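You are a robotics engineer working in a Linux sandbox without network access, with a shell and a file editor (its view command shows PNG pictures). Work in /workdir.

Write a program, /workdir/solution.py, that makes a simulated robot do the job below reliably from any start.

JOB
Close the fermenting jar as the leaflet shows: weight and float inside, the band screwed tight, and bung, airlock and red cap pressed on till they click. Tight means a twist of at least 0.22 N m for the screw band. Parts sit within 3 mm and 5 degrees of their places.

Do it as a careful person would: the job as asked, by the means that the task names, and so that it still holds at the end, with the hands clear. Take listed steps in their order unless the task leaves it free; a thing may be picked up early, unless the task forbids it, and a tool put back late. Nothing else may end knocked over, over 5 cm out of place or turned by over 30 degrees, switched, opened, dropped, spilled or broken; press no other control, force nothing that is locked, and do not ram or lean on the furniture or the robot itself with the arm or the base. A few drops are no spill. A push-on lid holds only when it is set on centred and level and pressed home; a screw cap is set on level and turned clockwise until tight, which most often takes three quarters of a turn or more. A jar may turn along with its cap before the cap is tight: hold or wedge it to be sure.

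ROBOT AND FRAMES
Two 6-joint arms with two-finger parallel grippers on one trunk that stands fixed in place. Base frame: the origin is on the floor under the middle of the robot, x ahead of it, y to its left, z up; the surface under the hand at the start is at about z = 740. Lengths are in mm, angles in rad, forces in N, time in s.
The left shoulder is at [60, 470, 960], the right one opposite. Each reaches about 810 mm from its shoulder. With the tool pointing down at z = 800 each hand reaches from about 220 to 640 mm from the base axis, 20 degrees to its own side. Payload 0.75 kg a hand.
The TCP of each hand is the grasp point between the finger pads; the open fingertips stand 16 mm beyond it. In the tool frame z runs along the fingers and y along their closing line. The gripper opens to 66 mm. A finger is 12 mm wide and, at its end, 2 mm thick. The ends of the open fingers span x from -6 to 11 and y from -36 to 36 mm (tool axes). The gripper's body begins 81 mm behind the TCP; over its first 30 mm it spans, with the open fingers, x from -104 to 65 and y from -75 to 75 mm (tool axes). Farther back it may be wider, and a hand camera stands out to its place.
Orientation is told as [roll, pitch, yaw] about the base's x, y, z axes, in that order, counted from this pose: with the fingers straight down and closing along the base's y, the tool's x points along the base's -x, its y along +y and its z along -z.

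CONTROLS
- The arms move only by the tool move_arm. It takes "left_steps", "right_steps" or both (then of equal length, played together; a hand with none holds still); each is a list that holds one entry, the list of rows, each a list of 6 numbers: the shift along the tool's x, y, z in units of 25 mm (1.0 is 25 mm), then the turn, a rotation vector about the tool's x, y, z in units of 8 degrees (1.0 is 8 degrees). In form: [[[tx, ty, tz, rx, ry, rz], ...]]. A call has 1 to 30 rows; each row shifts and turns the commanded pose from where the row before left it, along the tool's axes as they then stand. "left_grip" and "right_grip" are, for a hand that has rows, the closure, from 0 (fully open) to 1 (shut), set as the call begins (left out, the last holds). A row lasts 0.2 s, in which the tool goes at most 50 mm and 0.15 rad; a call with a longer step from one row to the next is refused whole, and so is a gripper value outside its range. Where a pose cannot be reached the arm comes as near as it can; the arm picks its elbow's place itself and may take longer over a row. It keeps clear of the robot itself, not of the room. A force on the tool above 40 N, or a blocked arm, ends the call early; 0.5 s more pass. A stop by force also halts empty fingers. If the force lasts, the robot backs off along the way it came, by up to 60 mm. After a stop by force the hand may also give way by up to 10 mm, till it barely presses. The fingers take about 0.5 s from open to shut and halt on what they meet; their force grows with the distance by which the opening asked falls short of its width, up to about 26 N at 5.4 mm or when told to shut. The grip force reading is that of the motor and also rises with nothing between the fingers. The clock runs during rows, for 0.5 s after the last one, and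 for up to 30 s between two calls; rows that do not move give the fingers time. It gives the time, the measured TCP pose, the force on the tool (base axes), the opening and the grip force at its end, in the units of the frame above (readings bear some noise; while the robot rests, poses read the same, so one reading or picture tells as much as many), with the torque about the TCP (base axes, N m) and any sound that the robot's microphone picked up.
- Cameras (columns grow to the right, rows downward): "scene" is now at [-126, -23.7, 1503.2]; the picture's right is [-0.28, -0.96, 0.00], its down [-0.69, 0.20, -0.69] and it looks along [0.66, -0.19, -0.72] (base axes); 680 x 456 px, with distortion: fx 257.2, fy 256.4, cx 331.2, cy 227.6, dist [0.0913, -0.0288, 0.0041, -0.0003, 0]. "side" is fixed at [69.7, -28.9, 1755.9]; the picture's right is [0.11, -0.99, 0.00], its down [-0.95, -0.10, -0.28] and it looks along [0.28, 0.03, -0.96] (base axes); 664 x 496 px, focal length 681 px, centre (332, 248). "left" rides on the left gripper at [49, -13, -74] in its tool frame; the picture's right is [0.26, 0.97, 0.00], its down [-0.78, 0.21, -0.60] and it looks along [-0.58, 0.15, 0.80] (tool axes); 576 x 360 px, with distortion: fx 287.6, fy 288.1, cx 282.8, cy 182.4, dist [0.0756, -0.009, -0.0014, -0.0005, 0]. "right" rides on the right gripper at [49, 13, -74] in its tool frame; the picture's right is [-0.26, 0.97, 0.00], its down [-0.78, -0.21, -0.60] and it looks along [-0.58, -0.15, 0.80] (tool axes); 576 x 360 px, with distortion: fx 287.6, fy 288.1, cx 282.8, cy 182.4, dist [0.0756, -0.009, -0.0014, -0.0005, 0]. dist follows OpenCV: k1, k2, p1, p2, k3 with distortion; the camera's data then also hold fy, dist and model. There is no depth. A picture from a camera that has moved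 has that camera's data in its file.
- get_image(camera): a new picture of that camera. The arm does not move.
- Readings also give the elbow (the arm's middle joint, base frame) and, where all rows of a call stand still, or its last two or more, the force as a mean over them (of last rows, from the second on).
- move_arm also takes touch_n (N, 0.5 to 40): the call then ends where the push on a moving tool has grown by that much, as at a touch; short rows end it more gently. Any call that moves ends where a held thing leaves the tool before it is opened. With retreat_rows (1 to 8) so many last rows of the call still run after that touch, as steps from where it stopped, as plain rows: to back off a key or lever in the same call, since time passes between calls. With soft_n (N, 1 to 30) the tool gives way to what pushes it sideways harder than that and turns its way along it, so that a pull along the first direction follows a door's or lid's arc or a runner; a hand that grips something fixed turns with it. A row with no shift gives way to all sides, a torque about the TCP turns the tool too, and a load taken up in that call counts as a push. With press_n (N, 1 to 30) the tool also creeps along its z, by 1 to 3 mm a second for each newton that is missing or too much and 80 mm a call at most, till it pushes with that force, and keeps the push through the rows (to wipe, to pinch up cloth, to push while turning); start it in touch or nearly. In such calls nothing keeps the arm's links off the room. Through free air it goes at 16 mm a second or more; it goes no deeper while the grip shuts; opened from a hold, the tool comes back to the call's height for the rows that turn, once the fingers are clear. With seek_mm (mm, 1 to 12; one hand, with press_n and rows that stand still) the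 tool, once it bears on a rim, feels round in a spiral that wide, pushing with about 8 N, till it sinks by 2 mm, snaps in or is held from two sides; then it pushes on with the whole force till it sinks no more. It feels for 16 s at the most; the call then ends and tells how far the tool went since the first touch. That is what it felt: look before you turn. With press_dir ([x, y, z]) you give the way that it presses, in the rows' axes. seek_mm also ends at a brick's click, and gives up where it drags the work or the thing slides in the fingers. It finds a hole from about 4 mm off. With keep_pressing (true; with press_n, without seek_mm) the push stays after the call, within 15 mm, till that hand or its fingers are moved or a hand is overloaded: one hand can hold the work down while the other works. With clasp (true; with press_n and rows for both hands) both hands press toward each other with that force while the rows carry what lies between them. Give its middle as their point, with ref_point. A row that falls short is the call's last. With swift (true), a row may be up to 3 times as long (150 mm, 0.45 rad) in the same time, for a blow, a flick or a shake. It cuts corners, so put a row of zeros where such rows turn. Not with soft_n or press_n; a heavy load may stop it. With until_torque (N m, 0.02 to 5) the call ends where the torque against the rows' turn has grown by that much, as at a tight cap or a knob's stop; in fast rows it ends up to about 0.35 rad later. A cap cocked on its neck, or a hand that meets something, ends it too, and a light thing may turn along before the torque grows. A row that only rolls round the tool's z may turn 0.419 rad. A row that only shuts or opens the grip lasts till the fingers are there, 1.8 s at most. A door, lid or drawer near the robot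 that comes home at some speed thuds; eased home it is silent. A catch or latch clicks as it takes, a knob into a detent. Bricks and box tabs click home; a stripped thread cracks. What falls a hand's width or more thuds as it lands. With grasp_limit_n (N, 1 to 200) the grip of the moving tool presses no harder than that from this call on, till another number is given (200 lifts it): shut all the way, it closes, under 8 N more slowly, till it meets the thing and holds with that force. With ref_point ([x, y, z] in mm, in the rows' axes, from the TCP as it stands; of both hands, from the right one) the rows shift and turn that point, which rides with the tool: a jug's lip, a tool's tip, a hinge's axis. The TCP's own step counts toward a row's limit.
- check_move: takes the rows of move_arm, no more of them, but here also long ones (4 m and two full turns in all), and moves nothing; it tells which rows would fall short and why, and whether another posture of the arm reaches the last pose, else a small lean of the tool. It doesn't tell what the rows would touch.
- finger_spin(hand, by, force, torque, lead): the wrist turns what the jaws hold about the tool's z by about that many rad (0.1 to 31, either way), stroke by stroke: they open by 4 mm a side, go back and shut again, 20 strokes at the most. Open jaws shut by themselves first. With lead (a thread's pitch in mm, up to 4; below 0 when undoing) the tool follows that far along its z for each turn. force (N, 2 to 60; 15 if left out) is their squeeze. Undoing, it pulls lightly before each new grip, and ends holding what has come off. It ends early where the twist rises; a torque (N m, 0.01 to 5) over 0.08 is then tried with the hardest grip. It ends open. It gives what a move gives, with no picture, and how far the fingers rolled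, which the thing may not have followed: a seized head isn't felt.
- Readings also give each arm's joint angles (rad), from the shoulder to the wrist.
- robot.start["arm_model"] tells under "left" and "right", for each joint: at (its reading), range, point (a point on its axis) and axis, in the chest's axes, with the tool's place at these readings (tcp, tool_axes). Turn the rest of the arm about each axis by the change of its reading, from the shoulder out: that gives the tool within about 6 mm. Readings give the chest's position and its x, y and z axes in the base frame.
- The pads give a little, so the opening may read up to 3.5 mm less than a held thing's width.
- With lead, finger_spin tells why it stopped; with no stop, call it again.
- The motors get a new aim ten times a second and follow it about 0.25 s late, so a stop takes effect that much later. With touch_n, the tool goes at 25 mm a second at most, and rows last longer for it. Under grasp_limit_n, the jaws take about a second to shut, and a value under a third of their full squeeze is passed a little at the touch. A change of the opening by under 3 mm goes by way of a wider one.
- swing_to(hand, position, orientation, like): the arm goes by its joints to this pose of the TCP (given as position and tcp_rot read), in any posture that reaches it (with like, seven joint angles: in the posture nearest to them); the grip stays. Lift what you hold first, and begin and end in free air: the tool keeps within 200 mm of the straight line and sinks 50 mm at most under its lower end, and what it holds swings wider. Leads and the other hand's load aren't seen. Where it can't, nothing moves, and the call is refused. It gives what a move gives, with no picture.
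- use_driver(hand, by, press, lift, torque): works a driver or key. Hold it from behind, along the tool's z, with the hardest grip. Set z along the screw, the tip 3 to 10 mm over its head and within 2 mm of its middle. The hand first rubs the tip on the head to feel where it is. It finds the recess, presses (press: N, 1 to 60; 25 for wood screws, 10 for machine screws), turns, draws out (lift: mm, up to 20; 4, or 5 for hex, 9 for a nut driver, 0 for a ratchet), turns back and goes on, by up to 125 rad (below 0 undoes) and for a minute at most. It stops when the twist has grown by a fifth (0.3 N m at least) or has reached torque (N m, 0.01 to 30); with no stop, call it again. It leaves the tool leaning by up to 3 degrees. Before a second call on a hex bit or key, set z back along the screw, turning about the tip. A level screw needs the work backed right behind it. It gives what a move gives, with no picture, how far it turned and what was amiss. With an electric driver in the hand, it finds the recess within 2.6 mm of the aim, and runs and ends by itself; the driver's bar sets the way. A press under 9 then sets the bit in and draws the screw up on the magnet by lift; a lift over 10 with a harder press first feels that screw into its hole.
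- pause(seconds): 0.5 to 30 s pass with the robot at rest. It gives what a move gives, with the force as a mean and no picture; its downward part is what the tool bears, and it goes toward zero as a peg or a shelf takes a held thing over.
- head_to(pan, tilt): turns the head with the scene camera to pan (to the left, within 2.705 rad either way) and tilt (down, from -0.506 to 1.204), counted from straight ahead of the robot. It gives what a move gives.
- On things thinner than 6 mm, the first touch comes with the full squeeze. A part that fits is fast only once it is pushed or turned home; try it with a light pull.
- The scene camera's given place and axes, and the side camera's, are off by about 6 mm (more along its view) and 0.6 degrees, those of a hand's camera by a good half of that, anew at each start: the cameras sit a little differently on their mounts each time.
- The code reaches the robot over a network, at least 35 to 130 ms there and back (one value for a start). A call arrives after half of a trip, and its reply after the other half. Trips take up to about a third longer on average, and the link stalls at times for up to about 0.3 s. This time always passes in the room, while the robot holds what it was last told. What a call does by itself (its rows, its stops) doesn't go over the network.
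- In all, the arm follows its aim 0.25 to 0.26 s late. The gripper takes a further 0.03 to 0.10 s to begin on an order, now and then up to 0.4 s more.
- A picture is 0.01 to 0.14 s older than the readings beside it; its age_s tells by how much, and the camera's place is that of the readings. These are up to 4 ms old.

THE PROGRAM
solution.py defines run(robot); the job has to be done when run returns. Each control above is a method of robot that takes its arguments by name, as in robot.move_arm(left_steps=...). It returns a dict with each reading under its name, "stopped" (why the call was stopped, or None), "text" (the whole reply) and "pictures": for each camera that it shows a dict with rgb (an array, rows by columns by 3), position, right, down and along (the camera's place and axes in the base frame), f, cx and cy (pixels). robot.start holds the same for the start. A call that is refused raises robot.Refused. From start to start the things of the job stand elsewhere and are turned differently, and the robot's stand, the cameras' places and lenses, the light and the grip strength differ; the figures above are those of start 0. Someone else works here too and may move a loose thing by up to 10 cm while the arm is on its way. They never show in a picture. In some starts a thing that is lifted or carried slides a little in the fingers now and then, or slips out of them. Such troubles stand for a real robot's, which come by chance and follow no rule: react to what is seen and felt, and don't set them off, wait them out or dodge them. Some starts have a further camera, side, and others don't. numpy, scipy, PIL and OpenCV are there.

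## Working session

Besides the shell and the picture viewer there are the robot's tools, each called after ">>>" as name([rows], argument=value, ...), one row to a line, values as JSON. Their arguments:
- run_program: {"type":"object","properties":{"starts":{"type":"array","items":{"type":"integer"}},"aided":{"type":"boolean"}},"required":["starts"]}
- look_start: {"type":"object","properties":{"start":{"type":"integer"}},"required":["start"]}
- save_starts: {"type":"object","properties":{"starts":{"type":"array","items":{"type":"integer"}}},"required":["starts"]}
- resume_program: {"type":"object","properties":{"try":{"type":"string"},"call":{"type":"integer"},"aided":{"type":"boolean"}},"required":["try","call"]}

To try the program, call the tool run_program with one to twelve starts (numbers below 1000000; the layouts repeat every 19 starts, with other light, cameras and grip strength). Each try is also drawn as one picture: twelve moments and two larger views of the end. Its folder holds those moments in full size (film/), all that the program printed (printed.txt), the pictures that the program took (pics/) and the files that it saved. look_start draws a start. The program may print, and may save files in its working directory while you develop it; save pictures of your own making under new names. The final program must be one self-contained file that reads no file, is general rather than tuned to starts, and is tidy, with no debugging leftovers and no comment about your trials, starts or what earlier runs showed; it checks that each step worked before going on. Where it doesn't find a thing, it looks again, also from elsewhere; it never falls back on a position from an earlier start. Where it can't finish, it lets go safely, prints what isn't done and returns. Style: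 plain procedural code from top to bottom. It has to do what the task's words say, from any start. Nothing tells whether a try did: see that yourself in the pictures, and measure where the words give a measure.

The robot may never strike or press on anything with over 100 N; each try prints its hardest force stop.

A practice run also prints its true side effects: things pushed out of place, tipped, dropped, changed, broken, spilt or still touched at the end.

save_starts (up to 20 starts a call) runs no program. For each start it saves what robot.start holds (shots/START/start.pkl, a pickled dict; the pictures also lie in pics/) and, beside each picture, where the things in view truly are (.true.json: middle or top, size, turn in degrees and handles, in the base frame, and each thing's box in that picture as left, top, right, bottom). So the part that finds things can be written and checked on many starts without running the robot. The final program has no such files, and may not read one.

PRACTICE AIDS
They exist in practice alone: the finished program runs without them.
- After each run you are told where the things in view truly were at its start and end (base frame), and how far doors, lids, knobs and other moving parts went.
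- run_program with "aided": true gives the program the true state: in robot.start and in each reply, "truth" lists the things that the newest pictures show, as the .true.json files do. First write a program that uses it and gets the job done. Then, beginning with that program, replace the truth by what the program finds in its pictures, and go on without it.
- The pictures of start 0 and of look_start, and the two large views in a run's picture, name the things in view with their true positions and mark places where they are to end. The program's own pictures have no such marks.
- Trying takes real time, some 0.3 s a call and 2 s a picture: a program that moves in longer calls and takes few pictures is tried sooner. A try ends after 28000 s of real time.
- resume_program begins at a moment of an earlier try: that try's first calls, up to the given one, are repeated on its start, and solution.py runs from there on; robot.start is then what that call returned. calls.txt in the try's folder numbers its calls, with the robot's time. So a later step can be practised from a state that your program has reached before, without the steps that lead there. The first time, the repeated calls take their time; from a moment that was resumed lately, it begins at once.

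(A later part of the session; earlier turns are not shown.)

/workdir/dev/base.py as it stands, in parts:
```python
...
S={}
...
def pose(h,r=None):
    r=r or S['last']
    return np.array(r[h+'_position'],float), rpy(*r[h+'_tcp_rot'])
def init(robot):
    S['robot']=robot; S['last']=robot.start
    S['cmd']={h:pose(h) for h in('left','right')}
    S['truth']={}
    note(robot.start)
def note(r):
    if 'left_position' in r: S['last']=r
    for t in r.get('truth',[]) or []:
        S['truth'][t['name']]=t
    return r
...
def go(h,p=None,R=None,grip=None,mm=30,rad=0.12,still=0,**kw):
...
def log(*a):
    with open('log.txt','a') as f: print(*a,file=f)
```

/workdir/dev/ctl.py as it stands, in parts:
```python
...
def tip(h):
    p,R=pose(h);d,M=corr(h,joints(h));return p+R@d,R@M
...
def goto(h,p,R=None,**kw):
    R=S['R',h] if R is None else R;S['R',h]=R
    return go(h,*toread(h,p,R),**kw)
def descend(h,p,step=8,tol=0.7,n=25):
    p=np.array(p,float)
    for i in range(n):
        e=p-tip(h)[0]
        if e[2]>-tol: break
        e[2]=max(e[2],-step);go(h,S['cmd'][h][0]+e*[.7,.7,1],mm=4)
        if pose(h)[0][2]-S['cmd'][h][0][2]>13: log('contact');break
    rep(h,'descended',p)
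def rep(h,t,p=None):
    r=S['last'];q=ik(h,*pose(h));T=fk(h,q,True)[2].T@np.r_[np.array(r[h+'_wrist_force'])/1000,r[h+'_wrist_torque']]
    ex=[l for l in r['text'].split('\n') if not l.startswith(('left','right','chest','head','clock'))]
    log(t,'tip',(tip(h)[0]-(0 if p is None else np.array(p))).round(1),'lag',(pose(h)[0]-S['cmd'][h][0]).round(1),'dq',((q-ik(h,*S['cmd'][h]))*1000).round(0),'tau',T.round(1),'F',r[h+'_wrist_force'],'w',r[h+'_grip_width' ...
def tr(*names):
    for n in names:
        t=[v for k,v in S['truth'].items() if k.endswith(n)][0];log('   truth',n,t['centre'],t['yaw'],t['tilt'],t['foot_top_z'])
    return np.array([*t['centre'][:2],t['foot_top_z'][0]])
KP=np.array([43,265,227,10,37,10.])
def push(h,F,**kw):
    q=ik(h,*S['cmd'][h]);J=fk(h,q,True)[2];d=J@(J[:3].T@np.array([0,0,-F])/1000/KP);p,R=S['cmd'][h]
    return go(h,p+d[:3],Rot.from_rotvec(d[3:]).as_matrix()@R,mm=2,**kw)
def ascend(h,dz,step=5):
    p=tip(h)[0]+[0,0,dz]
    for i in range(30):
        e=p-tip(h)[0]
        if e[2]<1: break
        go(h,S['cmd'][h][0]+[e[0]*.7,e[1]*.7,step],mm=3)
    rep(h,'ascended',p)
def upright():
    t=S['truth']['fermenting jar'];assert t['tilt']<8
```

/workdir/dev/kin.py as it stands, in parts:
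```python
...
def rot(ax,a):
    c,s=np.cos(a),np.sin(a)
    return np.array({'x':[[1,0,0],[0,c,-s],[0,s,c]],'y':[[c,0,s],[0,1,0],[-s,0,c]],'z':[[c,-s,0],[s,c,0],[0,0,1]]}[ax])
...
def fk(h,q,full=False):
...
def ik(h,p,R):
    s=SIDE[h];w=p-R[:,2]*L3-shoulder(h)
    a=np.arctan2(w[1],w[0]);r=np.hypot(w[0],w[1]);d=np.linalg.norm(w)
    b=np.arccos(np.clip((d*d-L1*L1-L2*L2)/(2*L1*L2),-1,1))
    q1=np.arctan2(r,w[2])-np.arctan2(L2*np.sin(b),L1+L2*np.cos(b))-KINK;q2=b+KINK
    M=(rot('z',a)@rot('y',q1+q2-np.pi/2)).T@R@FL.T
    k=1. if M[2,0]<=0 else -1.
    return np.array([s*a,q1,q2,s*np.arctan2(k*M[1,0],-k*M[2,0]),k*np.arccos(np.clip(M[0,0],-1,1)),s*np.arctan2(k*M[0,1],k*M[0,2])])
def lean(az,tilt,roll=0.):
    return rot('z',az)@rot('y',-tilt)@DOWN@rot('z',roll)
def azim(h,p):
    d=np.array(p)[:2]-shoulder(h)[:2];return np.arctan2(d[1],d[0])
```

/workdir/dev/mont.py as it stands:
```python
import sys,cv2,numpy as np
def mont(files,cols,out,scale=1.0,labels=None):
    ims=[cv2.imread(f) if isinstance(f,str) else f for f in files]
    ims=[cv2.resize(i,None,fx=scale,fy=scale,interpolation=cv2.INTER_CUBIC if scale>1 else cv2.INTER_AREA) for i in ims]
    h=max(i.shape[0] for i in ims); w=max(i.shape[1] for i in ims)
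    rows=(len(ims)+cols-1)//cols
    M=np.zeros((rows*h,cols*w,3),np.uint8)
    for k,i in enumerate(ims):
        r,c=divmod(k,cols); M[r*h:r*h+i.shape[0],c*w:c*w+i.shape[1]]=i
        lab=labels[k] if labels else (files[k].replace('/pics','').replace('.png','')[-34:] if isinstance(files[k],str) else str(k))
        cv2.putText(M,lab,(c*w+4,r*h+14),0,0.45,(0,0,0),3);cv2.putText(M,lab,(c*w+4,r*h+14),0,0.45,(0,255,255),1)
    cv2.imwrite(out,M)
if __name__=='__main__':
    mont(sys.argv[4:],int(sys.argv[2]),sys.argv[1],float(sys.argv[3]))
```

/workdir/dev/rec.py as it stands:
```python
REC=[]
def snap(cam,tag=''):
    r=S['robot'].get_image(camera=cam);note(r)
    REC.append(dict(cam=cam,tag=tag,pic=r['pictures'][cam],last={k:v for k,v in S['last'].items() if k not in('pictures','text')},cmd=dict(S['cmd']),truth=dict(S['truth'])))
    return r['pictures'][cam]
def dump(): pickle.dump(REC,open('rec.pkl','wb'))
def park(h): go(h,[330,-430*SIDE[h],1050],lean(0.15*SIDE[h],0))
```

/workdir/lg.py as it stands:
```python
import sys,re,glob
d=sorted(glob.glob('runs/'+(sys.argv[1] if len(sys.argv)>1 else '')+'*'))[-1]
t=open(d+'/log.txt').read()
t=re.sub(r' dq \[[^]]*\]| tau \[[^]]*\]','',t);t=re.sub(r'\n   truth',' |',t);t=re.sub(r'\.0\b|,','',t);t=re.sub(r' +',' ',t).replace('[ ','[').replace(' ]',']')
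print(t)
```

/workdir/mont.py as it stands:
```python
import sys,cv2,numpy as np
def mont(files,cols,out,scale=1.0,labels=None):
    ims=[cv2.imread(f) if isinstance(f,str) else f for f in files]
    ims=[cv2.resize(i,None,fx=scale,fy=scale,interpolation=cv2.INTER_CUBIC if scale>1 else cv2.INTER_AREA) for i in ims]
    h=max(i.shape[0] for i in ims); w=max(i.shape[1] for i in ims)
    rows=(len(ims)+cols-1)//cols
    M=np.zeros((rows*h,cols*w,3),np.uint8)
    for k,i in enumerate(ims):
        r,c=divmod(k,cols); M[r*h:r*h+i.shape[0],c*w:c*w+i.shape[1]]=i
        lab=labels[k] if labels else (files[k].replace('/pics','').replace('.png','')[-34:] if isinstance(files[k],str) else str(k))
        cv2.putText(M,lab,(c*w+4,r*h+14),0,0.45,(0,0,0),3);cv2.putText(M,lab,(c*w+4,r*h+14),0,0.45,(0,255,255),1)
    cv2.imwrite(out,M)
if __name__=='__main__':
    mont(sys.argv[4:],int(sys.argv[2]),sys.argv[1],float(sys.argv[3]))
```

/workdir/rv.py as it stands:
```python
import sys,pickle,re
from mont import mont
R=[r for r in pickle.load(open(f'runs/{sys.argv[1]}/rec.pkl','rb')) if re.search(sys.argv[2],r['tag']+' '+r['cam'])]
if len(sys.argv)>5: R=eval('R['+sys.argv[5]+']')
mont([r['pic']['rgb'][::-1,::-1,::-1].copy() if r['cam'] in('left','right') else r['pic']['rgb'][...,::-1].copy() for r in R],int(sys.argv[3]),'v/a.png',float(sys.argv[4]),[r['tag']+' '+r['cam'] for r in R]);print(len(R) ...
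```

```bash
cd /workdir && python3 lg.py | cut -c1-250; python3 rv.py 013_start0 'at' 4 0.8
```

```text
 truth jar [335 109 807] -179 0 [740 875]
far tip [-22.7 -84.6 166.] lag [2.9 1. 7.1] F [0.9 2.8 4.3] w 66 0.1
descended tip [-0.9 -0.5 -1.1] lag [0.8 -1.6 0.7] F [-4.4 -8.7 3.4] w 66 0.1
descended tip [-0.6 0.7 -0.9] lag [-1.1 0. 0.1] F [-5.4 -8 4] w 66 0 | jar [335 109 807] -179 0 [740 875]
grip 0 tip [0.6 0.6 132.3] lag [0.1 -0.1 0.3] F [-1.9 -3.3 3.1] w 62 25.8 | jar [335 110 808] -179 0 [740 875]
ascended tip [-0.4 0.1 3.2] lag [-1.6 -0.8 -16.3] F [0.3 2.9 -7.3] w 66 0 | jar [335 109 807] -179 0 [740 875]
descended tip [0.7 -0.1 0.5] lag [3.5 2.2 6.2] F [0.5 0.8 3.7] w 66 0.1
descended tip [-0.4 -0.5 0.3] lag [1.9 1.7 4.6] F [-2.2 -3.1 4.3] w 66 0 | jar [335 109 807] -179 0 [740 875]
grip 12 tip [5.3 10.1 129.3] lag [2.4 1.5 4.2] F [0 -3.5 4.5] w 62 25.9 | jar [335 109 808] -179 0 [740 875]
ascended tip [-0.7 0.4 -0.6] lag [-0.7 3.1 -12.6] F [3.6 7 -6.7] w 66 0.1 | jar [335 109 807] -179 0 [740 875]
descended tip [0.9 0.2 0.] lag [3. 2.5 6.7] F [2.2 1 2.9] w 66 0
descended tip [-0.7 0. 0.1] lag [0.8 2. 4.2] F [-2.1 -2.8 4.8] w 66 0.1 | jar [335 109 807] -179 0 [740 875]
grip 24 tip [10.7 20.9 125.7] lag [1.9 1.3 4.] F [-1.8 -2.4 4.1] w 58.4 26 | jar [335 110 808] -179 0 [740 875]
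ascended tip [-0.3 -0.3 0.] lag [-2. 0.7 -18.6] F [0.3 1 -8] w 66 0 | jar [335 110 807] -179 0 [740 875]
descended tip [-0.2 -0.1 0.1] lag [1.8 2.8 7.2] F [1.8 1.6 4.3] w 66 0.1
descended tip [-0.1 -0.3 -0.4] lag [1.5 2.3 6.] F [0.3 1.1 4.3] w 66 0.2 | jar [335 110 807] -179 0 [740 875]
grip 36 tip [16.4 31.8 121.9] lag [2.5 1.8 6.] F [-0.3 1.1 4.5] w 55.6 26.4 | jar [335 110 808] -179 0 [740 875]
ascended tip [0.5 -1.2 -0.2] lag [-0.6 -1.3 -18.4] F [-0.9 0.6 -7.5] w 66 0.1 | jar [335 110 807] -179 0 [740 875]
descended tip [0.1 0.2 -1.5] lag [2.1 2.7 6.1] F [-0.6 0.7 3.8] w 66 0.1
descended tip [-0.3 -1.3 -2.] lag [1.7 0.7 2.3] F [-2.1 -6.7 4] w 66 0 | jar [335 110 807] -179 0 [740 875]
grip 48 tip [21.6 41.8 116.9] lag [3. 0.5 2.6] F [-1 -3.9 4.3] w 53.2 26 | jar [335 110 808] -179 0 [740 875]
ascended tip [0.5 -0. 3.7] lag [0.9 -2. -19.3] F [0 1.7 -6.8] w 66 0.1 | jar [335 110 807] -179 0 [740 875]

10
```

View /workdir/v/a.png

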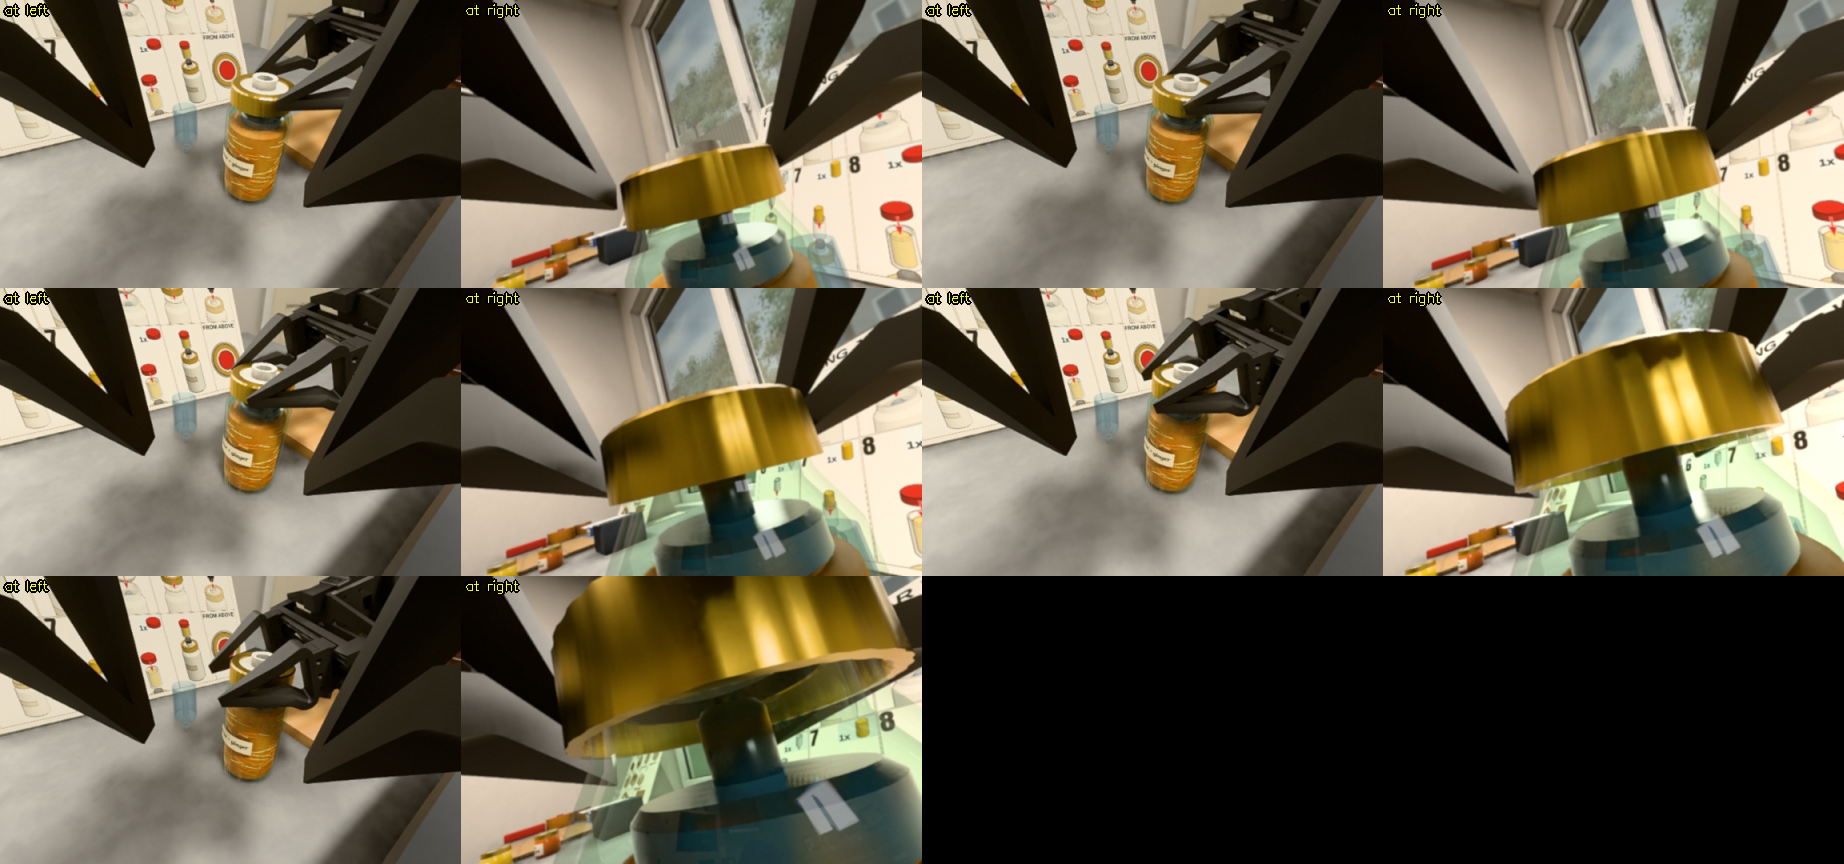

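```bash
cd /workdir
cat > dev/e9.py <<'E'
def run(robot):
  try:
    init(robot)
    h='left';snap('right');j=tr('jar');a=azim('left',j);R=lean(a,0,-1.0);off=R@[4.6,0,0]
    goto('left',j+[0,0,175],lean(a,0,1.0));goto(h,j+off+[0,0,175],R,grip=1-50/66)
    descend(h,j+off+[0,0,150]);descend(h,j+off+[0,0,140],step=4);snap(h,'at');snap('right','at')
    for F in (10,8,8,5):
        push(h,F);rep(h,'push',j)
        for i in range(3):
            r=go(h,None,S['cmd'][h][1]@rot('z',0.12),rad=0.03,still=2);rep(h,'turn',j);T=[r['left_wrist_torque']]+[note(robot.pause(seconds=0.5))['left_wrist_torque'] for k in range(3)]
            log(np.array(T)[:,2],r['left_joint angles'][6]);snap('right','turn');tr('jar','band');upright()
    snap(h,'at');go(h,*pose(h));rep(h,'unload',j);ascend(h,25);snap('right','up');tr('jar','band');upright()
  finally:
    dump()
E
cat dev/base.py dev/kin.py dev/rec.py dev/ctl.py dev/e9.py > solution.py
```

```text
(no output)
```

>>> resume_program(try="012_start0", call=269, aided=true)

```text
start 0: the program ran to its end; ended at 359 s after 83 calls; force stops 0; side effects: none; picture: runs/014_start0/film.png
truly, at the start (base frame, mm): fermenting jar middle [335.0, 107.0, 807.0], turned -3.0 degrees; pickling weight middle [290.0, -25.0, 771.0], turned -90.0 degrees; airlock lid middle [370.0, -25.0, 767.0], turned -90.0 degrees; airlock float middle [285.0, -85.0, 779.0], turned -90.0 degrees; screw band middle [365.0, -110.0, 767.0], turned -90.0 degrees; rubber bung middle [288.0, -264.0, 752.0], turned 42.0 degrees; airlock middle [438.0, 141.0, 778.0], turned -114.0 degrees; airlock cap middle [290.0, -198.0, 764.0], turned -90.0 degrees; airlock parts board middle [330.0, -110.0, 749.0], turned -90.0 degrees; fermenting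 jar leaflet middle [638.0, 130.0, 873.0], turned -93.0 degrees
truly, at the end (base frame, mm): fermenting jar middle [324.0, 108.0, 807.0], turned 146.0 degrees; pickling weight middle [321.0, 105.0, 852.0], turned 60.0 degrees; airlock lid middle [324.0, 108.0, 878.0], turned 54.0 degrees; airlock float middle [285.0, -85.0, 779.0], turned -90.0 degrees; screw band middle [324.0, 108.0, 871.0], turned -25.0 degrees; rubber bung middle [288.0, -264.0, 752.0], turned 42.0 degrees; airlock middle [438.0, 141.0, 778.0], turned -114.0 degrees; airlock cap middle [290.0, -198.0, 764.0], turned -90.0 degrees; airlock parts board middle [330.0, -110.0, 749.0], turned -90.0 degrees; fermenting jar leaflet middle [638.0, 130.0, 873.0], turned -93.0 degrees
```

```bash
cd /workdir && python3 lg.py | cut -c1-250
```

```text
 truth jar [335 109 807] -179 0 [740 875]
contact
descended tip [0.9 -0.9 8.1] lag [3.6 -3.8 15.2] F [1.3 -1.6 3.9] w 50 0.1
contact
descended tip [0.6 -0.4 13.7] lag [4. -4. 14.8] F [1.5 -1.4 3.6] w 50 0
push tip [-7. 3. 143.2] lag [3.3 -4.9 15.1] F [0.7 -1.3 4] w 50 0.1
turn tip [-7.4 3.9 140.8] lag [3. -4.4 12.8] F [-3.7 5.1 0.9] w 50 0
[-0.01 -0.03 -0.03 0.01] 0.915 | jar [335 109 807] -179 0 [740 875] | band [335 109 871] 13 0 [862 880]
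turn tip [-7.5 4.4 140.3] lag [2.9 -4.2 12.3] F [-2.2 2.2 1.3] w 50 0.1
[0.01 -0.03 -0.02 0.] 0.798 | jar [335 109 807] -179 0 [740 875] | band [335 109 871] 13 0 [862 880]
turn tip [-7. 4.9 140.4] lag [3.3 -4. 12.3] F [0.6 -2.1 3.4] w 50 0.1
[0.02 -0.01 0.02 0.] 0.677 | jar [335 109 807] -179 0 [740 875] | band [335 109 871] 13 0 [862 880]
push tip [-6.7 5. 140.4] lag [5.3 -7.2 20.7] F [3.7 -3 13.9] w 50 0.2
turn tip [-6. 4.9 140.7] lag [6. -7.6 21.] F [-0.2 1.1 10] w 50.4 1.6
[0.1 0.02 0.09 0.11] 0.569 | jar [334 109 808] 180 0 [740 875] | band [334 109 871] 11 0 [862 880]
turn tip [-7.2 3.6 140.6] lag [4.6 -9.1 20.9] F [3.2 -3.9 8.8] w 50.4 1.1
[0.05 0.04 0.02 0.06] 0.449 | jar [332 107 808] 174 0 [740 875] | band [331 108 871] 5 0 [862 880]
turn tip [-7.7 3.7 140.5] lag [4. -9.3 20.8] F [0.7 -3.7 10] w 50 0.4
[0.11 0.07 0.08 0.07] 0.325 | jar [331 107 807] 172 0 [740 875] | band [331 107 871] 3 0 [862 880]
push tip [-7.5 3.7 140.4] lag [5.8 -12.6 28.8] F [2.3 -3.1 21.4] w 50 0.1
turn tip [-8. 2.7 140.4] lag [5.1 -13.8 28.8] F [0.2 -3.7 17.6] w 50.4 1.3
[0.15 0.11 0.1 0.08] 0.215 | jar [329 106 808] 168 0 [740 875] | band [329 106 871] -1 0 [862 880]
turn tip [-8.4 2.6 140.4] lag [4.6 -14.1 28.8] F [-1.1 -0.9 18.2] w 50.4 1.3
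[0.26 0.24 0.22 0.19] 0.106 | jar [328 107 807] 163 0 [740 875] | band [328 107 871] -6 0 [862 880]
turn tip [-8.7 1.8 140.3] lag [4. -15. 28.7] F [0.2 -4.9 20] w 50.2 0.7
[0.27 0.22 0.18 0.18] -0.014 | jar [326 107 807] 159 0 [740 875] | band [326 107 871] -10 0 [862 880]
push tip [-8.8 1.9 140.3] lag [5.1 -16.8 33.7] F [-0.6 -3.8 25] w 50.2 1
turn tip [-9. 2. 140.5] lag [4.7 -16.9 34.] F [-1.2 -3.4 23.2] w 50.2 0.8
[0.32 0.29 0.25 0.22] -0.124 | jar [325 107 807] 155 0 [740 875] | band [325 107 871] -15 0 [862 880]
turn tip [-9.1 1.4 140.5] lag [4.3 -17.6 34.] F [0.7 -7.9 25.3] w 50.2 0.7
[0.25 0.26 0.24 0.16] -0.253 | jar [325 108 807] 151 0 [740 875] | band [325 108 871] -19 0 [862 880]
turn tip [-9.9 1.4 140.4] lag [3.2 -17.7 33.9] F [0.8 -5.3 27.3] w 50.2 1.3
[0.47 0.39 0.35 0.34] -0.361 | jar [324 108 807] 146 0 [740 875] | band [324 109 871] -24 0 [862 880]
unload tip [-9.8 1. 141.3] lag [0. -0.5 0.8] F [0.3 -0.8 -6.2] w 50 0
ascended tip [0.2 0.5 3.2] lag [1.5 0.4 -1.] F [1.7 -0.7 -6] w 50 0 | jar [324 108 807] 146 0 [740 875] | band [324 108 871] -25 0 [862 880]
```

```bash
cd /workdir && cat > dev/kfit.py <<'E'
for f in('base','kin'): exec(open(f'dev/{f}.py').read())
for run,h in(('003_start0','left'),('003_start38','right'),('009_start0','right'),('012_start0','left'),('014_start0','left')):
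    D=[];T=[];seen=set()
    for r in pickle.load(open(f'runs/{run}/rec.pkl','rb')):
        L=r['last'];p,R=pose(h,L)
        if tuple(p.round(0)) in seen: continue
        seen.add(tuple(p.round(0)))
        q=ik(h,p,R);D.append(ik(h,*r['cmd'][h])-q);T.append(-fk(h,q,True)[2].T@np.r_[np.array(L[h+'_wrist_force'])/1000,L[h+'_wrist_torque']])
    D=np.array(D)[1:]*1000;T=np.array(T)[1:];print(run,h,len(D))
    for i in range(6):
        k=np.polyfit(T[:,i],D[:,i],1);print('  ',i,'K %.0f bias %.1f res %.1f  sdD %.1f sdT %.2f range'%(1000/k[0],k[1],np.std(D[:,i]-np.polyval(k,T[:,i])),D[:,i].std(),T[:,i].std()),np.percentile(T[:,i],[5,95]))
    if run[:3]=='009': print((D-T/np.array([43,265,227,10,37,10])*1000).round(0).T)
E
python3 dev/kfit.py
```

```text
003_start0 left 35
   0 K 314 bias 0.2 res 3.0  sdD 3.1 sdT 0.26 range [-0.33  0.41]
   1 K -2178 bias 1.5 res 7.3  sdD 7.4 sdT 1.19 range [-1.93  1.63]
   2 K 553 bias -0.9 res 6.4  sdD 8.3 sdT 2.86 range [-4.5   3.22]
   3 K 127 bias 1.8 res 6.8  sdD 6.8 sdT 0.11 range [-0.11  0.24]
   4 K -4555 bias 1.8 res 5.5  sdD 5.5 sdT 1.84 range [-3.35  1.87]
   5 K -144 bias 0.9 res 7.1  sdD 7.1 sdT 0.04 range [-0.06  0.07]
003_start38 right 28
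   0 K -535 bias 2.4 res 4.1  sdD 4.1 sdT 0.19 range [-0.24  0.31]
   1 K -156 bias 1.5 res 6.7  sdD 7.6 sdT 0.57 range [-1.21  0.41]
   2 K 446 bias 0.5 res 4.8  sdD 7.7 sdT 2.68 range [-3.72  2.99]
   3 K 165 bias -2.4 res 5.6  sdD 5.6 sdT 0.11 range [-0.15  0.16]
   4 K -2777 bias -2.0 res 4.0  sdD 4.1 sdT 1.58 range [-2.21  2.07]
   5 K 13 bias 8.0 res 6.7  sdD 7.3 sdT 0.04 range [-0.06  0.05]
009_start0 right 24
   0 K 241 bias 2.8 res 2.4  sdD 2.7 sdT 0.34 range [-0.52  0.56]
   1 K 272 bias -13.3 res 8.4  sdD 12.9 sdT 2.66 range [-3.45  4.24]
   2 K 250 bias 13.3 res 6.3  sdD 9.8 sdT 1.88 range [-2.32  3.31]
   3 K -26 bias 5.4 res 7.9  sdD 8.4 sdT 0.08 range [-0.15  0.1 ]
   4 K -397 bias -7.8 res 4.9  sdD 5.2 sdT 0.79 range [-0.84  1.87]
   5 K 18 bias 0.5 res 8.9  sdD 9.3 sdT 0.05 range [-0.08  0.07]
[[ -5.  -8.   2.   3.   0.   6. -10.  14.  -7.  -9.   5.   9.   1.   5.  -1.   1.  -1.   6.   4.  11.   4.  11.   7.  16.]
 [  1.  -0.  -9. -10. -17. -15. -22. -27.  -8.  -8.  -6. -13. -29. -26. -15. -10.  -4.  -4.  -6. -10. -22. -16. -20. -24.]
 [  9.   3.   2.  -0.  15.  13.  17.  17.  18.   9.  14.  10.  10.  14.  15.  14.  12.   8.  14.  15.  15.  14.  22.  31.]
 [ 14.  32.  21.   2.  11.  15.  -7.  23.  -6.  -6.  33.   4.   8.  14.  -0.   3.  -1.  10. -24.  -8.   1.  15.   4.  21.]
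 [ -4. -10.   7. -31. -36. -38. -24. -13. -14. -19. -13.   8. -80. -66. -26.  25. -18. -15.  -4.  10. -46. -29. -18.  13.]
 [ -4. -17. -27.   6.   8.  -2.  -2.   5.  12.  14.  -4. -10.   8.  -0.  -2.   2.   8.   2.  11.  -0.   5.   4.   7.   1.]]
012_start0 left 31
   0 K 82 bias 4.2 res 3.2  sdD 7.1 sdT 0.52 range [-0.27  1.35]
   1 K 319 bias -10.2 res 6.1  sdD 10.7 sdT 2.79 range [-1.87  9.11]
   2 K 297 bias 13.9 res 6.3  sdD 10.7 sdT 2.57 range [-0.97  7.28]
   3 K 75 bias 2.5 res 2.5  sdD 3.9 sdT 0.23 range [-0.42  0.38]
   4 K 286 bias -5.1 res 4.3  sdD 5.5 sdT 0.97 range [-1.25  1.94]
   5 K 8 bias -4.4 res 5.2  sdD 15.4 sdT 0.11 range [-0.29  0.01]
014_start0 left 12
   0 K 102 bias -1.3 res 2.4  sdD 5.2 sdT 0.47 range [-0.93  0.43]
   1 K 264 bias 12.8 res 2.5  sdD 16.4 sdT 4.28 range [-0.72 11.52]
   2 K 303 bias 13.2 res 4.0  sdD 10.6 sdT 2.98 range [-0.83  7.93]
   3 K 94 bias -0.9 res 1.4  sdD 4.7 sdT 0.42 range [-1.    0.15]
   4 K 274 bias -5.2 res 2.9  sdD 3.2 sdT 0.41 range [-0.35  0.83]
   5 K 10 bias -4.4 res 3.1  sdD 11.5 sdT 0.11 range [-0.28  0.01]
```

```bash
cd /workdir && cat > dev/e9.py <<'E'
def run(robot):
  D=[]
  try:
    init(robot);h='right';p=np.array([500,-230,740.]);a=azim(h,p)
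    goto(h,p+[0,0,100],lean(a,0.4),grip=1.);goto(h,p+[0,0,15]);descend(h,p+[0,0,-3]);rep(h,'at')
    KP[:]=[100,270,300,90,270,10]
    push(h,20);rep(h,'push');p0,R0=S['cmd'][h];g=np.random.default_rng(0)
    for i in range(70):
        go(h,p0+g.normal(size=3)*[3,3,2],Rot.from_rotvec(g.normal(size=3)*0.015).as_matrix()@R0,still=3);r=note(robot.pause(seconds=1))
        D.append((S['cmd'][h],{k:v for k,v in r.items() if k.startswith(h)}))
    for s in (.5,.5,.5,.5,2,2,2,2): r=robot.pause(seconds=s);log(s,r[h+'_mean force'],r[h+'_wrist_force'],r[h+'_wrist_torque'])
    go(h,p0+[0,0,60])
  finally:
    pickle.dump(D,open('d.pkl','wb'))
E
cat dev/base.py dev/kin.py dev/rec.py dev/ctl.py dev/e9.py > solution.py
```

```text
(no output)
```

>>> run_program(starts=[0], aided=true)

```text
start 0: the program ran to its end; ended at 231 s after 156 calls; force stops 1, the hardest at 43 N; side effects: none; picture: runs/015_start0/film.png
truly, at the start (base frame, mm): fermenting jar middle [335.0, 107.0, 807.0], turned -3.0 degrees; pickling weight middle [290.0, -25.0, 771.0], turned -90.0 degrees; airlock lid middle [370.0, -25.0, 767.0], turned -90.0 degrees; airlock float middle [285.0, -85.0, 779.0], turned -90.0 degrees; screw band middle [365.0, -110.0, 767.0], turned -90.0 degrees; rubber bung middle [288.0, -264.0, 752.0], turned 42.0 degrees; airlock middle [438.0, 141.0, 778.0], turned -114.0 degrees; airlock cap middle [290.0, -198.0, 764.0], turned -90.0 degrees; airlock parts board middle [330.0, -110.0, 749.0], turned -90.0 degrees; fermenting jar leaflet middle [638.0, 130.0, 873.0], turned -93.0 degrees
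truly, at the end (base frame, mm): fermenting jar middle [335.0, 107.0, 807.0], turned -3.0 degrees; pickling weight middle [290.0, -25.0, 771.0], turned -90.0 degrees; airlock lid middle [370.0, -25.0, 767.0], turned -90.0 degrees; airlock float middle [285.0, -85.0, 779.0], turned -90.0 degrees; screw band middle [365.0, -110.0, 767.0], turned -90.0 degrees; rubber bung middle [288.0, -264.0, 752.0], turned 42.0 degrees; airlock middle [438.0, 141.0, 778.0], turned -114.0 degrees; airlock cap middle [290.0, -198.0, 764.0], turned -90.0 degrees; airlock parts board middle [330.0, -110.0, 749.0], turned -90.0 degrees; fermenting jar leaflet middle [638.0, 130.0, 873.0], turned -93.0 degrees
```

```bash
cd /workdir && python3 lg.py | cut -c1-250; cat > dev/kfit.py <<'E'
for f in('base','kin'): exec(open(f'dev/{f}.py').read())
h='right';D=[];T=[];Q=[]
for c,L in pickle.load(open(f'runs/015_start0/d.pkl','rb')):
    q=ik(h,*pose(h,L));Q.append(q);D.append(ik(h,*c)-q);T.append(-fk(h,q,True)[2].T@np.r_[np.array(L[h+'_mean force'])/1000,L[h+'_wrist_torque']])
D=np.array(D)*1000;T=np.array(T);Q=np.array(Q)*1000;V=np.diff(Q,axis=0,prepend=Q[:1])
for i in range(6):
    A=np.c_[D[:,i],np.tanh(V[:,i]/2),np.ones(len(D))];k=np.linalg.lstsq(A,T[:,i],rcond=None)[0]
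    print(i,'K %.0f fric %.2f c %.2f res %.2f sdT %.2f sdD %.1f sdQ %.1f'%(k[0]*1000,k[1],k[2],np.std(T[:,i]-A@k),T[:,i].std(),D[:,i].std(),Q[:,i].std()))
print(np.c_[D[:25,[0,3,4]].round(0),V[:25,[0,3,4]].round(0),T[:25,[0,3,4]]])
E
python3 dev/kfit.py
```

```text
contact
descended tip [1.7 0.4 5.] lag [4.1 5.7 15.7] F [-11.3 -6.5 28.3] w 0 20.3
at tip [501.7 -229.6 742.] lag [4.1 5.7 15.7] F [-11.3 -6.5 28.3] w 0 20.3
STOPPED stopped in row 10 (right hand): the force on the tool passed its limit at 43 N (the readings are from after the stop); the commanded pose is now the measured one
push tip [502.2 -230.4 742.1] lag [18.8 13. 39.] F [-7.5 -5.3 21.9] w 0 0.2 stops so far: 1 the hardest at 43 N stopped in row 10 (right hand): the force on the tool passed its limit at 43 N (the readings are from after the stop); the commanded pose 
0.5 [-2.08 -1.43 0.94] [-2.6 -2.2 1.2] [0.04 -0.27 0.07]
0.5 [-1.8 -1.24 1.05] [-1.7 -1.8 1.7] [0.08 -0.27 0.07]
0.5 [-1.73 -1.15 1.07] [-1.7 -1.1 1] [0.05 -0.26 0.1]
0.5 [-1.4 -0.99 1.03] [-1.8 -1 0.7] [0.04 -0.28 0.07]
2 [-1.65 -1.19 1.23] [-1.4 -1.1 1.4] [0.06 -0.21 0.03]
2 [-1.37 -1.19 1.34] [-1 -1 1.8] [-0.01 -0.18 0.07]
2 [-1.2 -0.89 1.38] [-0.7 -2 1.7] [0.01 -0.17 0.01]
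2 [-0.69 -1.12 1.37] [-1.1 -1.2 1.2] [0.04 -0.18 0.03]

0 K 48 fric 0.21 c 0.11 res 0.21 sdT 0.42 sdD 4.9 sdQ 9.0
1 K 105 fric -1.08 c -7.07 res 0.76 sdT 0.88 sdD 5.8 sdQ 3.7
2 K 226 fric 0.71 c -3.62 res 0.71 sdT 2.32 sdD 7.2 sdQ 15.1
3 K 0 fric 0.04 c 0.01 res 0.06 sdT 0.07 sdD 10.6 sdQ 74.0
4 K 43 fric -0.79 c 0.11 res 0.71 sdT 1.00 sdD 5.0 sdQ 26.5
5 K 1 fric -0.06 c -0.02 res 0.05 sdT 0.08 sdD 10.9 sdQ 78.7
[[  -2.    -47.    -12.      0.      0.      0.     -0.32    0.03    0.38]
 [   2.    -38.     -1.      8.    -91.     12.      0.51   -0.01   -1.22]
 [   3.    -29.     -1.      2.    -11.    -36.      0.15    0.1     1.83]
 [  -6.    -35.      1.     -7.    149.     -4.     -0.44    0.06   -0.99]
 [  -0.    -39.      1.      0.   -107.     31.      0.51   -0.05   -1.  ]
 [  -2.    -34.     -1.     -4.     91.    -14.     -0.31    0.07    1.32]
 [  -2.    -56.     -8.     -5.     65.    -29.     -0.36    0.07    1.17]
 [  -2.    -50.     -4.      0.    -24.     91.     -0.59    0.01   -1.2 ]
 [   2.    -49.     -7.     11.   -111.    -11.      0.4    -0.02   -0.97]
 [  -0.    -16.      1.      3.    -26.    -80.      0.56   -0.02    1.6 ]
 [  -8.    -31.      7.     -5.     39.     46.     -0.5     0.05    0.28]
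 [  -0.    -39.     -1.     10.    -65.     43.      0.35   -0.05   -1.15]
 [  -5.    -31.     -2.     -9.     20.    -33.     -0.44    0.03    0.86]
 [   0.    -37.     -3.     15.    -21.     -3.      0.33   -0.1    -0.58]
 [  -7.    -46.      1.    -14.    174.    -51.     -0.44    0.01    1.49]
 [   0.    -31.     -0.      6.   -115.     53.      0.39   -0.06   -1.18]
 [ -10.    -32.     -3.     -1.     -8.      7.     -0.46   -0.04   -1.05]
 [ -10.    -42.     -7.      2.    -32.    -18.     -0.35   -0.14    1.28]
 [   3.    -38.      3.     -6.     57.    -28.      0.13    0.1     1.72]
 [  -7.    -34.     -1.    -17.    105.     41.     -0.5     0.05   -0.72]
 [  -0.    -39.      4.     24.   -185.      3.      0.31   -0.07   -1.09]
 [   2.    -45.     -2.      0.     -7.    -38.      0.38   -0.06    0.93]
 [  -6.    -26.      4.    -15.    197.     38.     -0.47    0.05   -1.12]
 [   2.    -38.     -2.     10.    -78.    -27.      0.07    0.11    1.22]
 [  -9.    -54.     -9.     -3.    -11.     -9.     -0.45   -0.07   -1.18]]
```

```bash
cd /workdir
sed -i 's/^KP=.*/KP=np.array([60,265,250,90,270,10.])/' dev/ctl.py
sed -i "s/if pose(h)\[0\]\[2\]-S\['cmd'\]\[h\]\[0\]\[2\]>13: log('contact');break/if S['last'][h+'_wrist_force'][2]>9: log('contact');break/" dev/ctl.py
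sed -i "s/    S\['truth'\]={}/    S['truth']={}\n    for h in S['cmd']: S['cmd'][h][0][2]-=robot.start[h+'_wrist_force'][2]*1.3/" dev/base.py
tail -1 runs/014_start0/calls.txt
cat > dev/e10.py <<'E'
def lower(h,z,F,o,n,step=2.5):
    xy=tip(h)[0]
    for i in range(40):
        e=z-tip(h)[0][2];f=S['last'][h+'_wrist_force'][2]
        if e>-0.5 or f>F: break
        if f>6.5: r=push(h,3)
        else: r=go(h,S['cmd'][h][0]+(xy-tip(h)[0])*[.3,.3,0]+[0,0,max(e,-step)],mm=2)
        rep(h,'  low');snap(o,n+' low');tr(n,'jar');upright()
        if 'click' in r['text']: break
def pick(h,n,zt,w,tilt,top):
    for k in range(3):
        snap('scene');p=tr(n);R=lean(azim(h,p),tilt)
        goto(h,[*p[:2],max(tip(h)[0][2],900)],R,grip=1-w/66);goto(h,p+[0,0,top+25]);descend(h,p+[0,0,top+8]);snap(h,n+' pre');snap('scene')
        if np.linalg.norm(tr(n)-p)<2: break
        goto(h,[*p[:2],900])
    descend(h,p+[0,0,zt],step=5);snap(h,n+' at');tr(n)
    go(h,grip=1.,still=4);rep(h,'grip',p);snap(h,n+' grip');tr(n)
    goto(h,p+[0,0,zt+40],mm=10);snap(h,n+' lift');tr(n);rep(h,'lift')
    assert S['last'][h+'_grip_width']>3
def place(h,o,n,ref,zt,gap,depth,tilt,w,F):
    snap(o);j=tr(ref);j[2]=0;p=tip(h)[0];entry=[v for k,v in S['truth'].items() if k.endswith(ref)][0]['foot_top_z'][1];z=entry+zt+35
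    goto(h,[*p[:2],z]);goto(h,j+[0,0,z],lean(azim(h,j),tilt));aim=j.copy()
    for g in (15,8,3):
        descend(h,aim+[0,0,entry+zt+g]);snap(o,n+' obs');snap(h,n+' own');b=tr(n);aim[:2]=(tip(h)[0]+j-b)[:2]
        assert np.linalg.norm((j-b)[:2])<10
    lower(h,entry-depth+zt,F,o,n);snap(o,n+' in');tr('jar',n)
    go(h,pose(h)[0]-[0,0,1]);go(h,grip=1-w/66,still=3);rep(h,'open');ascend(h,30);go(h,S['cmd'][h][0]+[0,0,30]);snap(o,n+' done');snap(h,n+' done');tr('jar',n)
def observe(o,z):
    j=tr('jar');a=azim(o,j);goto(o,j+[-130*np.cos(a),-130*np.sin(a),tip(o)[0][2]-740+15],lean(a,0.5));goto(o,j+[-130*np.cos(a),-130*np.sin(a),z])
def run(robot):
  try:
    init(robot);snap('scene');observe('left',165);goto('right',[290,-150,950],lean(1,0.42))
    h='right';t=0.42
    pick(h,'bung',15,40,t,24);place(h,'left','bung','lid',15,3,16,t,36,25)
    observe('right',190);goto('left',tip('left')[0]+[100,60,60])
    pick('left','airlock',62,50,0.1,76);place('left','right','airlock','bung',62,3,25,0.1,46,25)
    observe('left',220)
    pick(h,'float',30,40,t,41);place(h,'left','float','airlock',30,3,28,t,32,8)
    pick(h,'cap',4,54,t,12);place(h,'left','cap','airlock',4,3,14,t,50,25)
  finally:
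    dump()
E
cat dev/base.py dev/kin.py dev/rec.py dev/ctl.py dev/e10.py > solution.py
```

```text
352 358.9 s get_image
```

>>> resume_program(try="014_start0", call=352, aided=true)

```text
start 0: the program crashed; ended at 527 s after 227 calls; force stops 0; side effects: fj cap is still touched; picture: runs/016_start0/film.png
truly, at the start (base frame, mm): fermenting jar middle [335.0, 107.0, 807.0], turned -3.0 degrees; pickling weight middle [290.0, -25.0, 771.0], turned -90.0 degrees; airlock lid middle [370.0, -25.0, 767.0], turned -90.0 degrees; airlock float middle [285.0, -85.0, 779.0], turned -90.0 degrees; screw band middle [365.0, -110.0, 767.0], turned -90.0 degrees; rubber bung middle [288.0, -264.0, 752.0], turned 42.0 degrees; airlock middle [438.0, 141.0, 778.0], turned -114.0 degrees; airlock cap middle [290.0, -198.0, 764.0], turned -90.0 degrees; airlock parts board middle [330.0, -110.0, 749.0], turned -90.0 degrees; fermenting jar leaflet middle [638.0, 130.0, 873.0], turned -93.0 degrees
truly, at the end (base frame, mm): fermenting jar middle [324.0, 108.0, 807.0], turned 146.0 degrees; pickling weight middle [321.0, 105.0, 852.0], turned 60.0 degrees; airlock lid middle [324.0, 108.0, 878.0], turned 54.0 degrees; airlock float middle [324.0, 106.0, 938.0], turned -114.0 degrees; screw band middle [324.0, 108.0, 871.0], turned -25.0 degrees; rubber bung middle [324.0, 108.0, 888.0], turned 68.0 degrees; airlock middle [324.0, 108.0, 927.0], turned -124.0 degrees; airlock cap middle [324.0, 97.0, 981.0], turned -75.0 degrees; airlock parts board middle [330.0, -110.0, 749.0], turned -90.0 degrees; fermenting jar leaflet middle [638.0, 130.0, 873.0], turned -93.0 degrees
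Traceback (most recent call last):
  File "solution.py", line 164, in run
    pick(h,'cap',4,54,t,12);place(h,'left','cap','airlock',4,3,14,t,50,25)
                            ~~~~~^^^^^^^^^^^^^^^^^^^^^^^^^^^^^^^^^^^^^^^^^
  File "solution.py", line 150, in place
    assert np.linalg.norm((j-b)[:2])<10
           ^^^^^^^^^^^^^^^^^^^^^^^^^^^^
AssertionError
```

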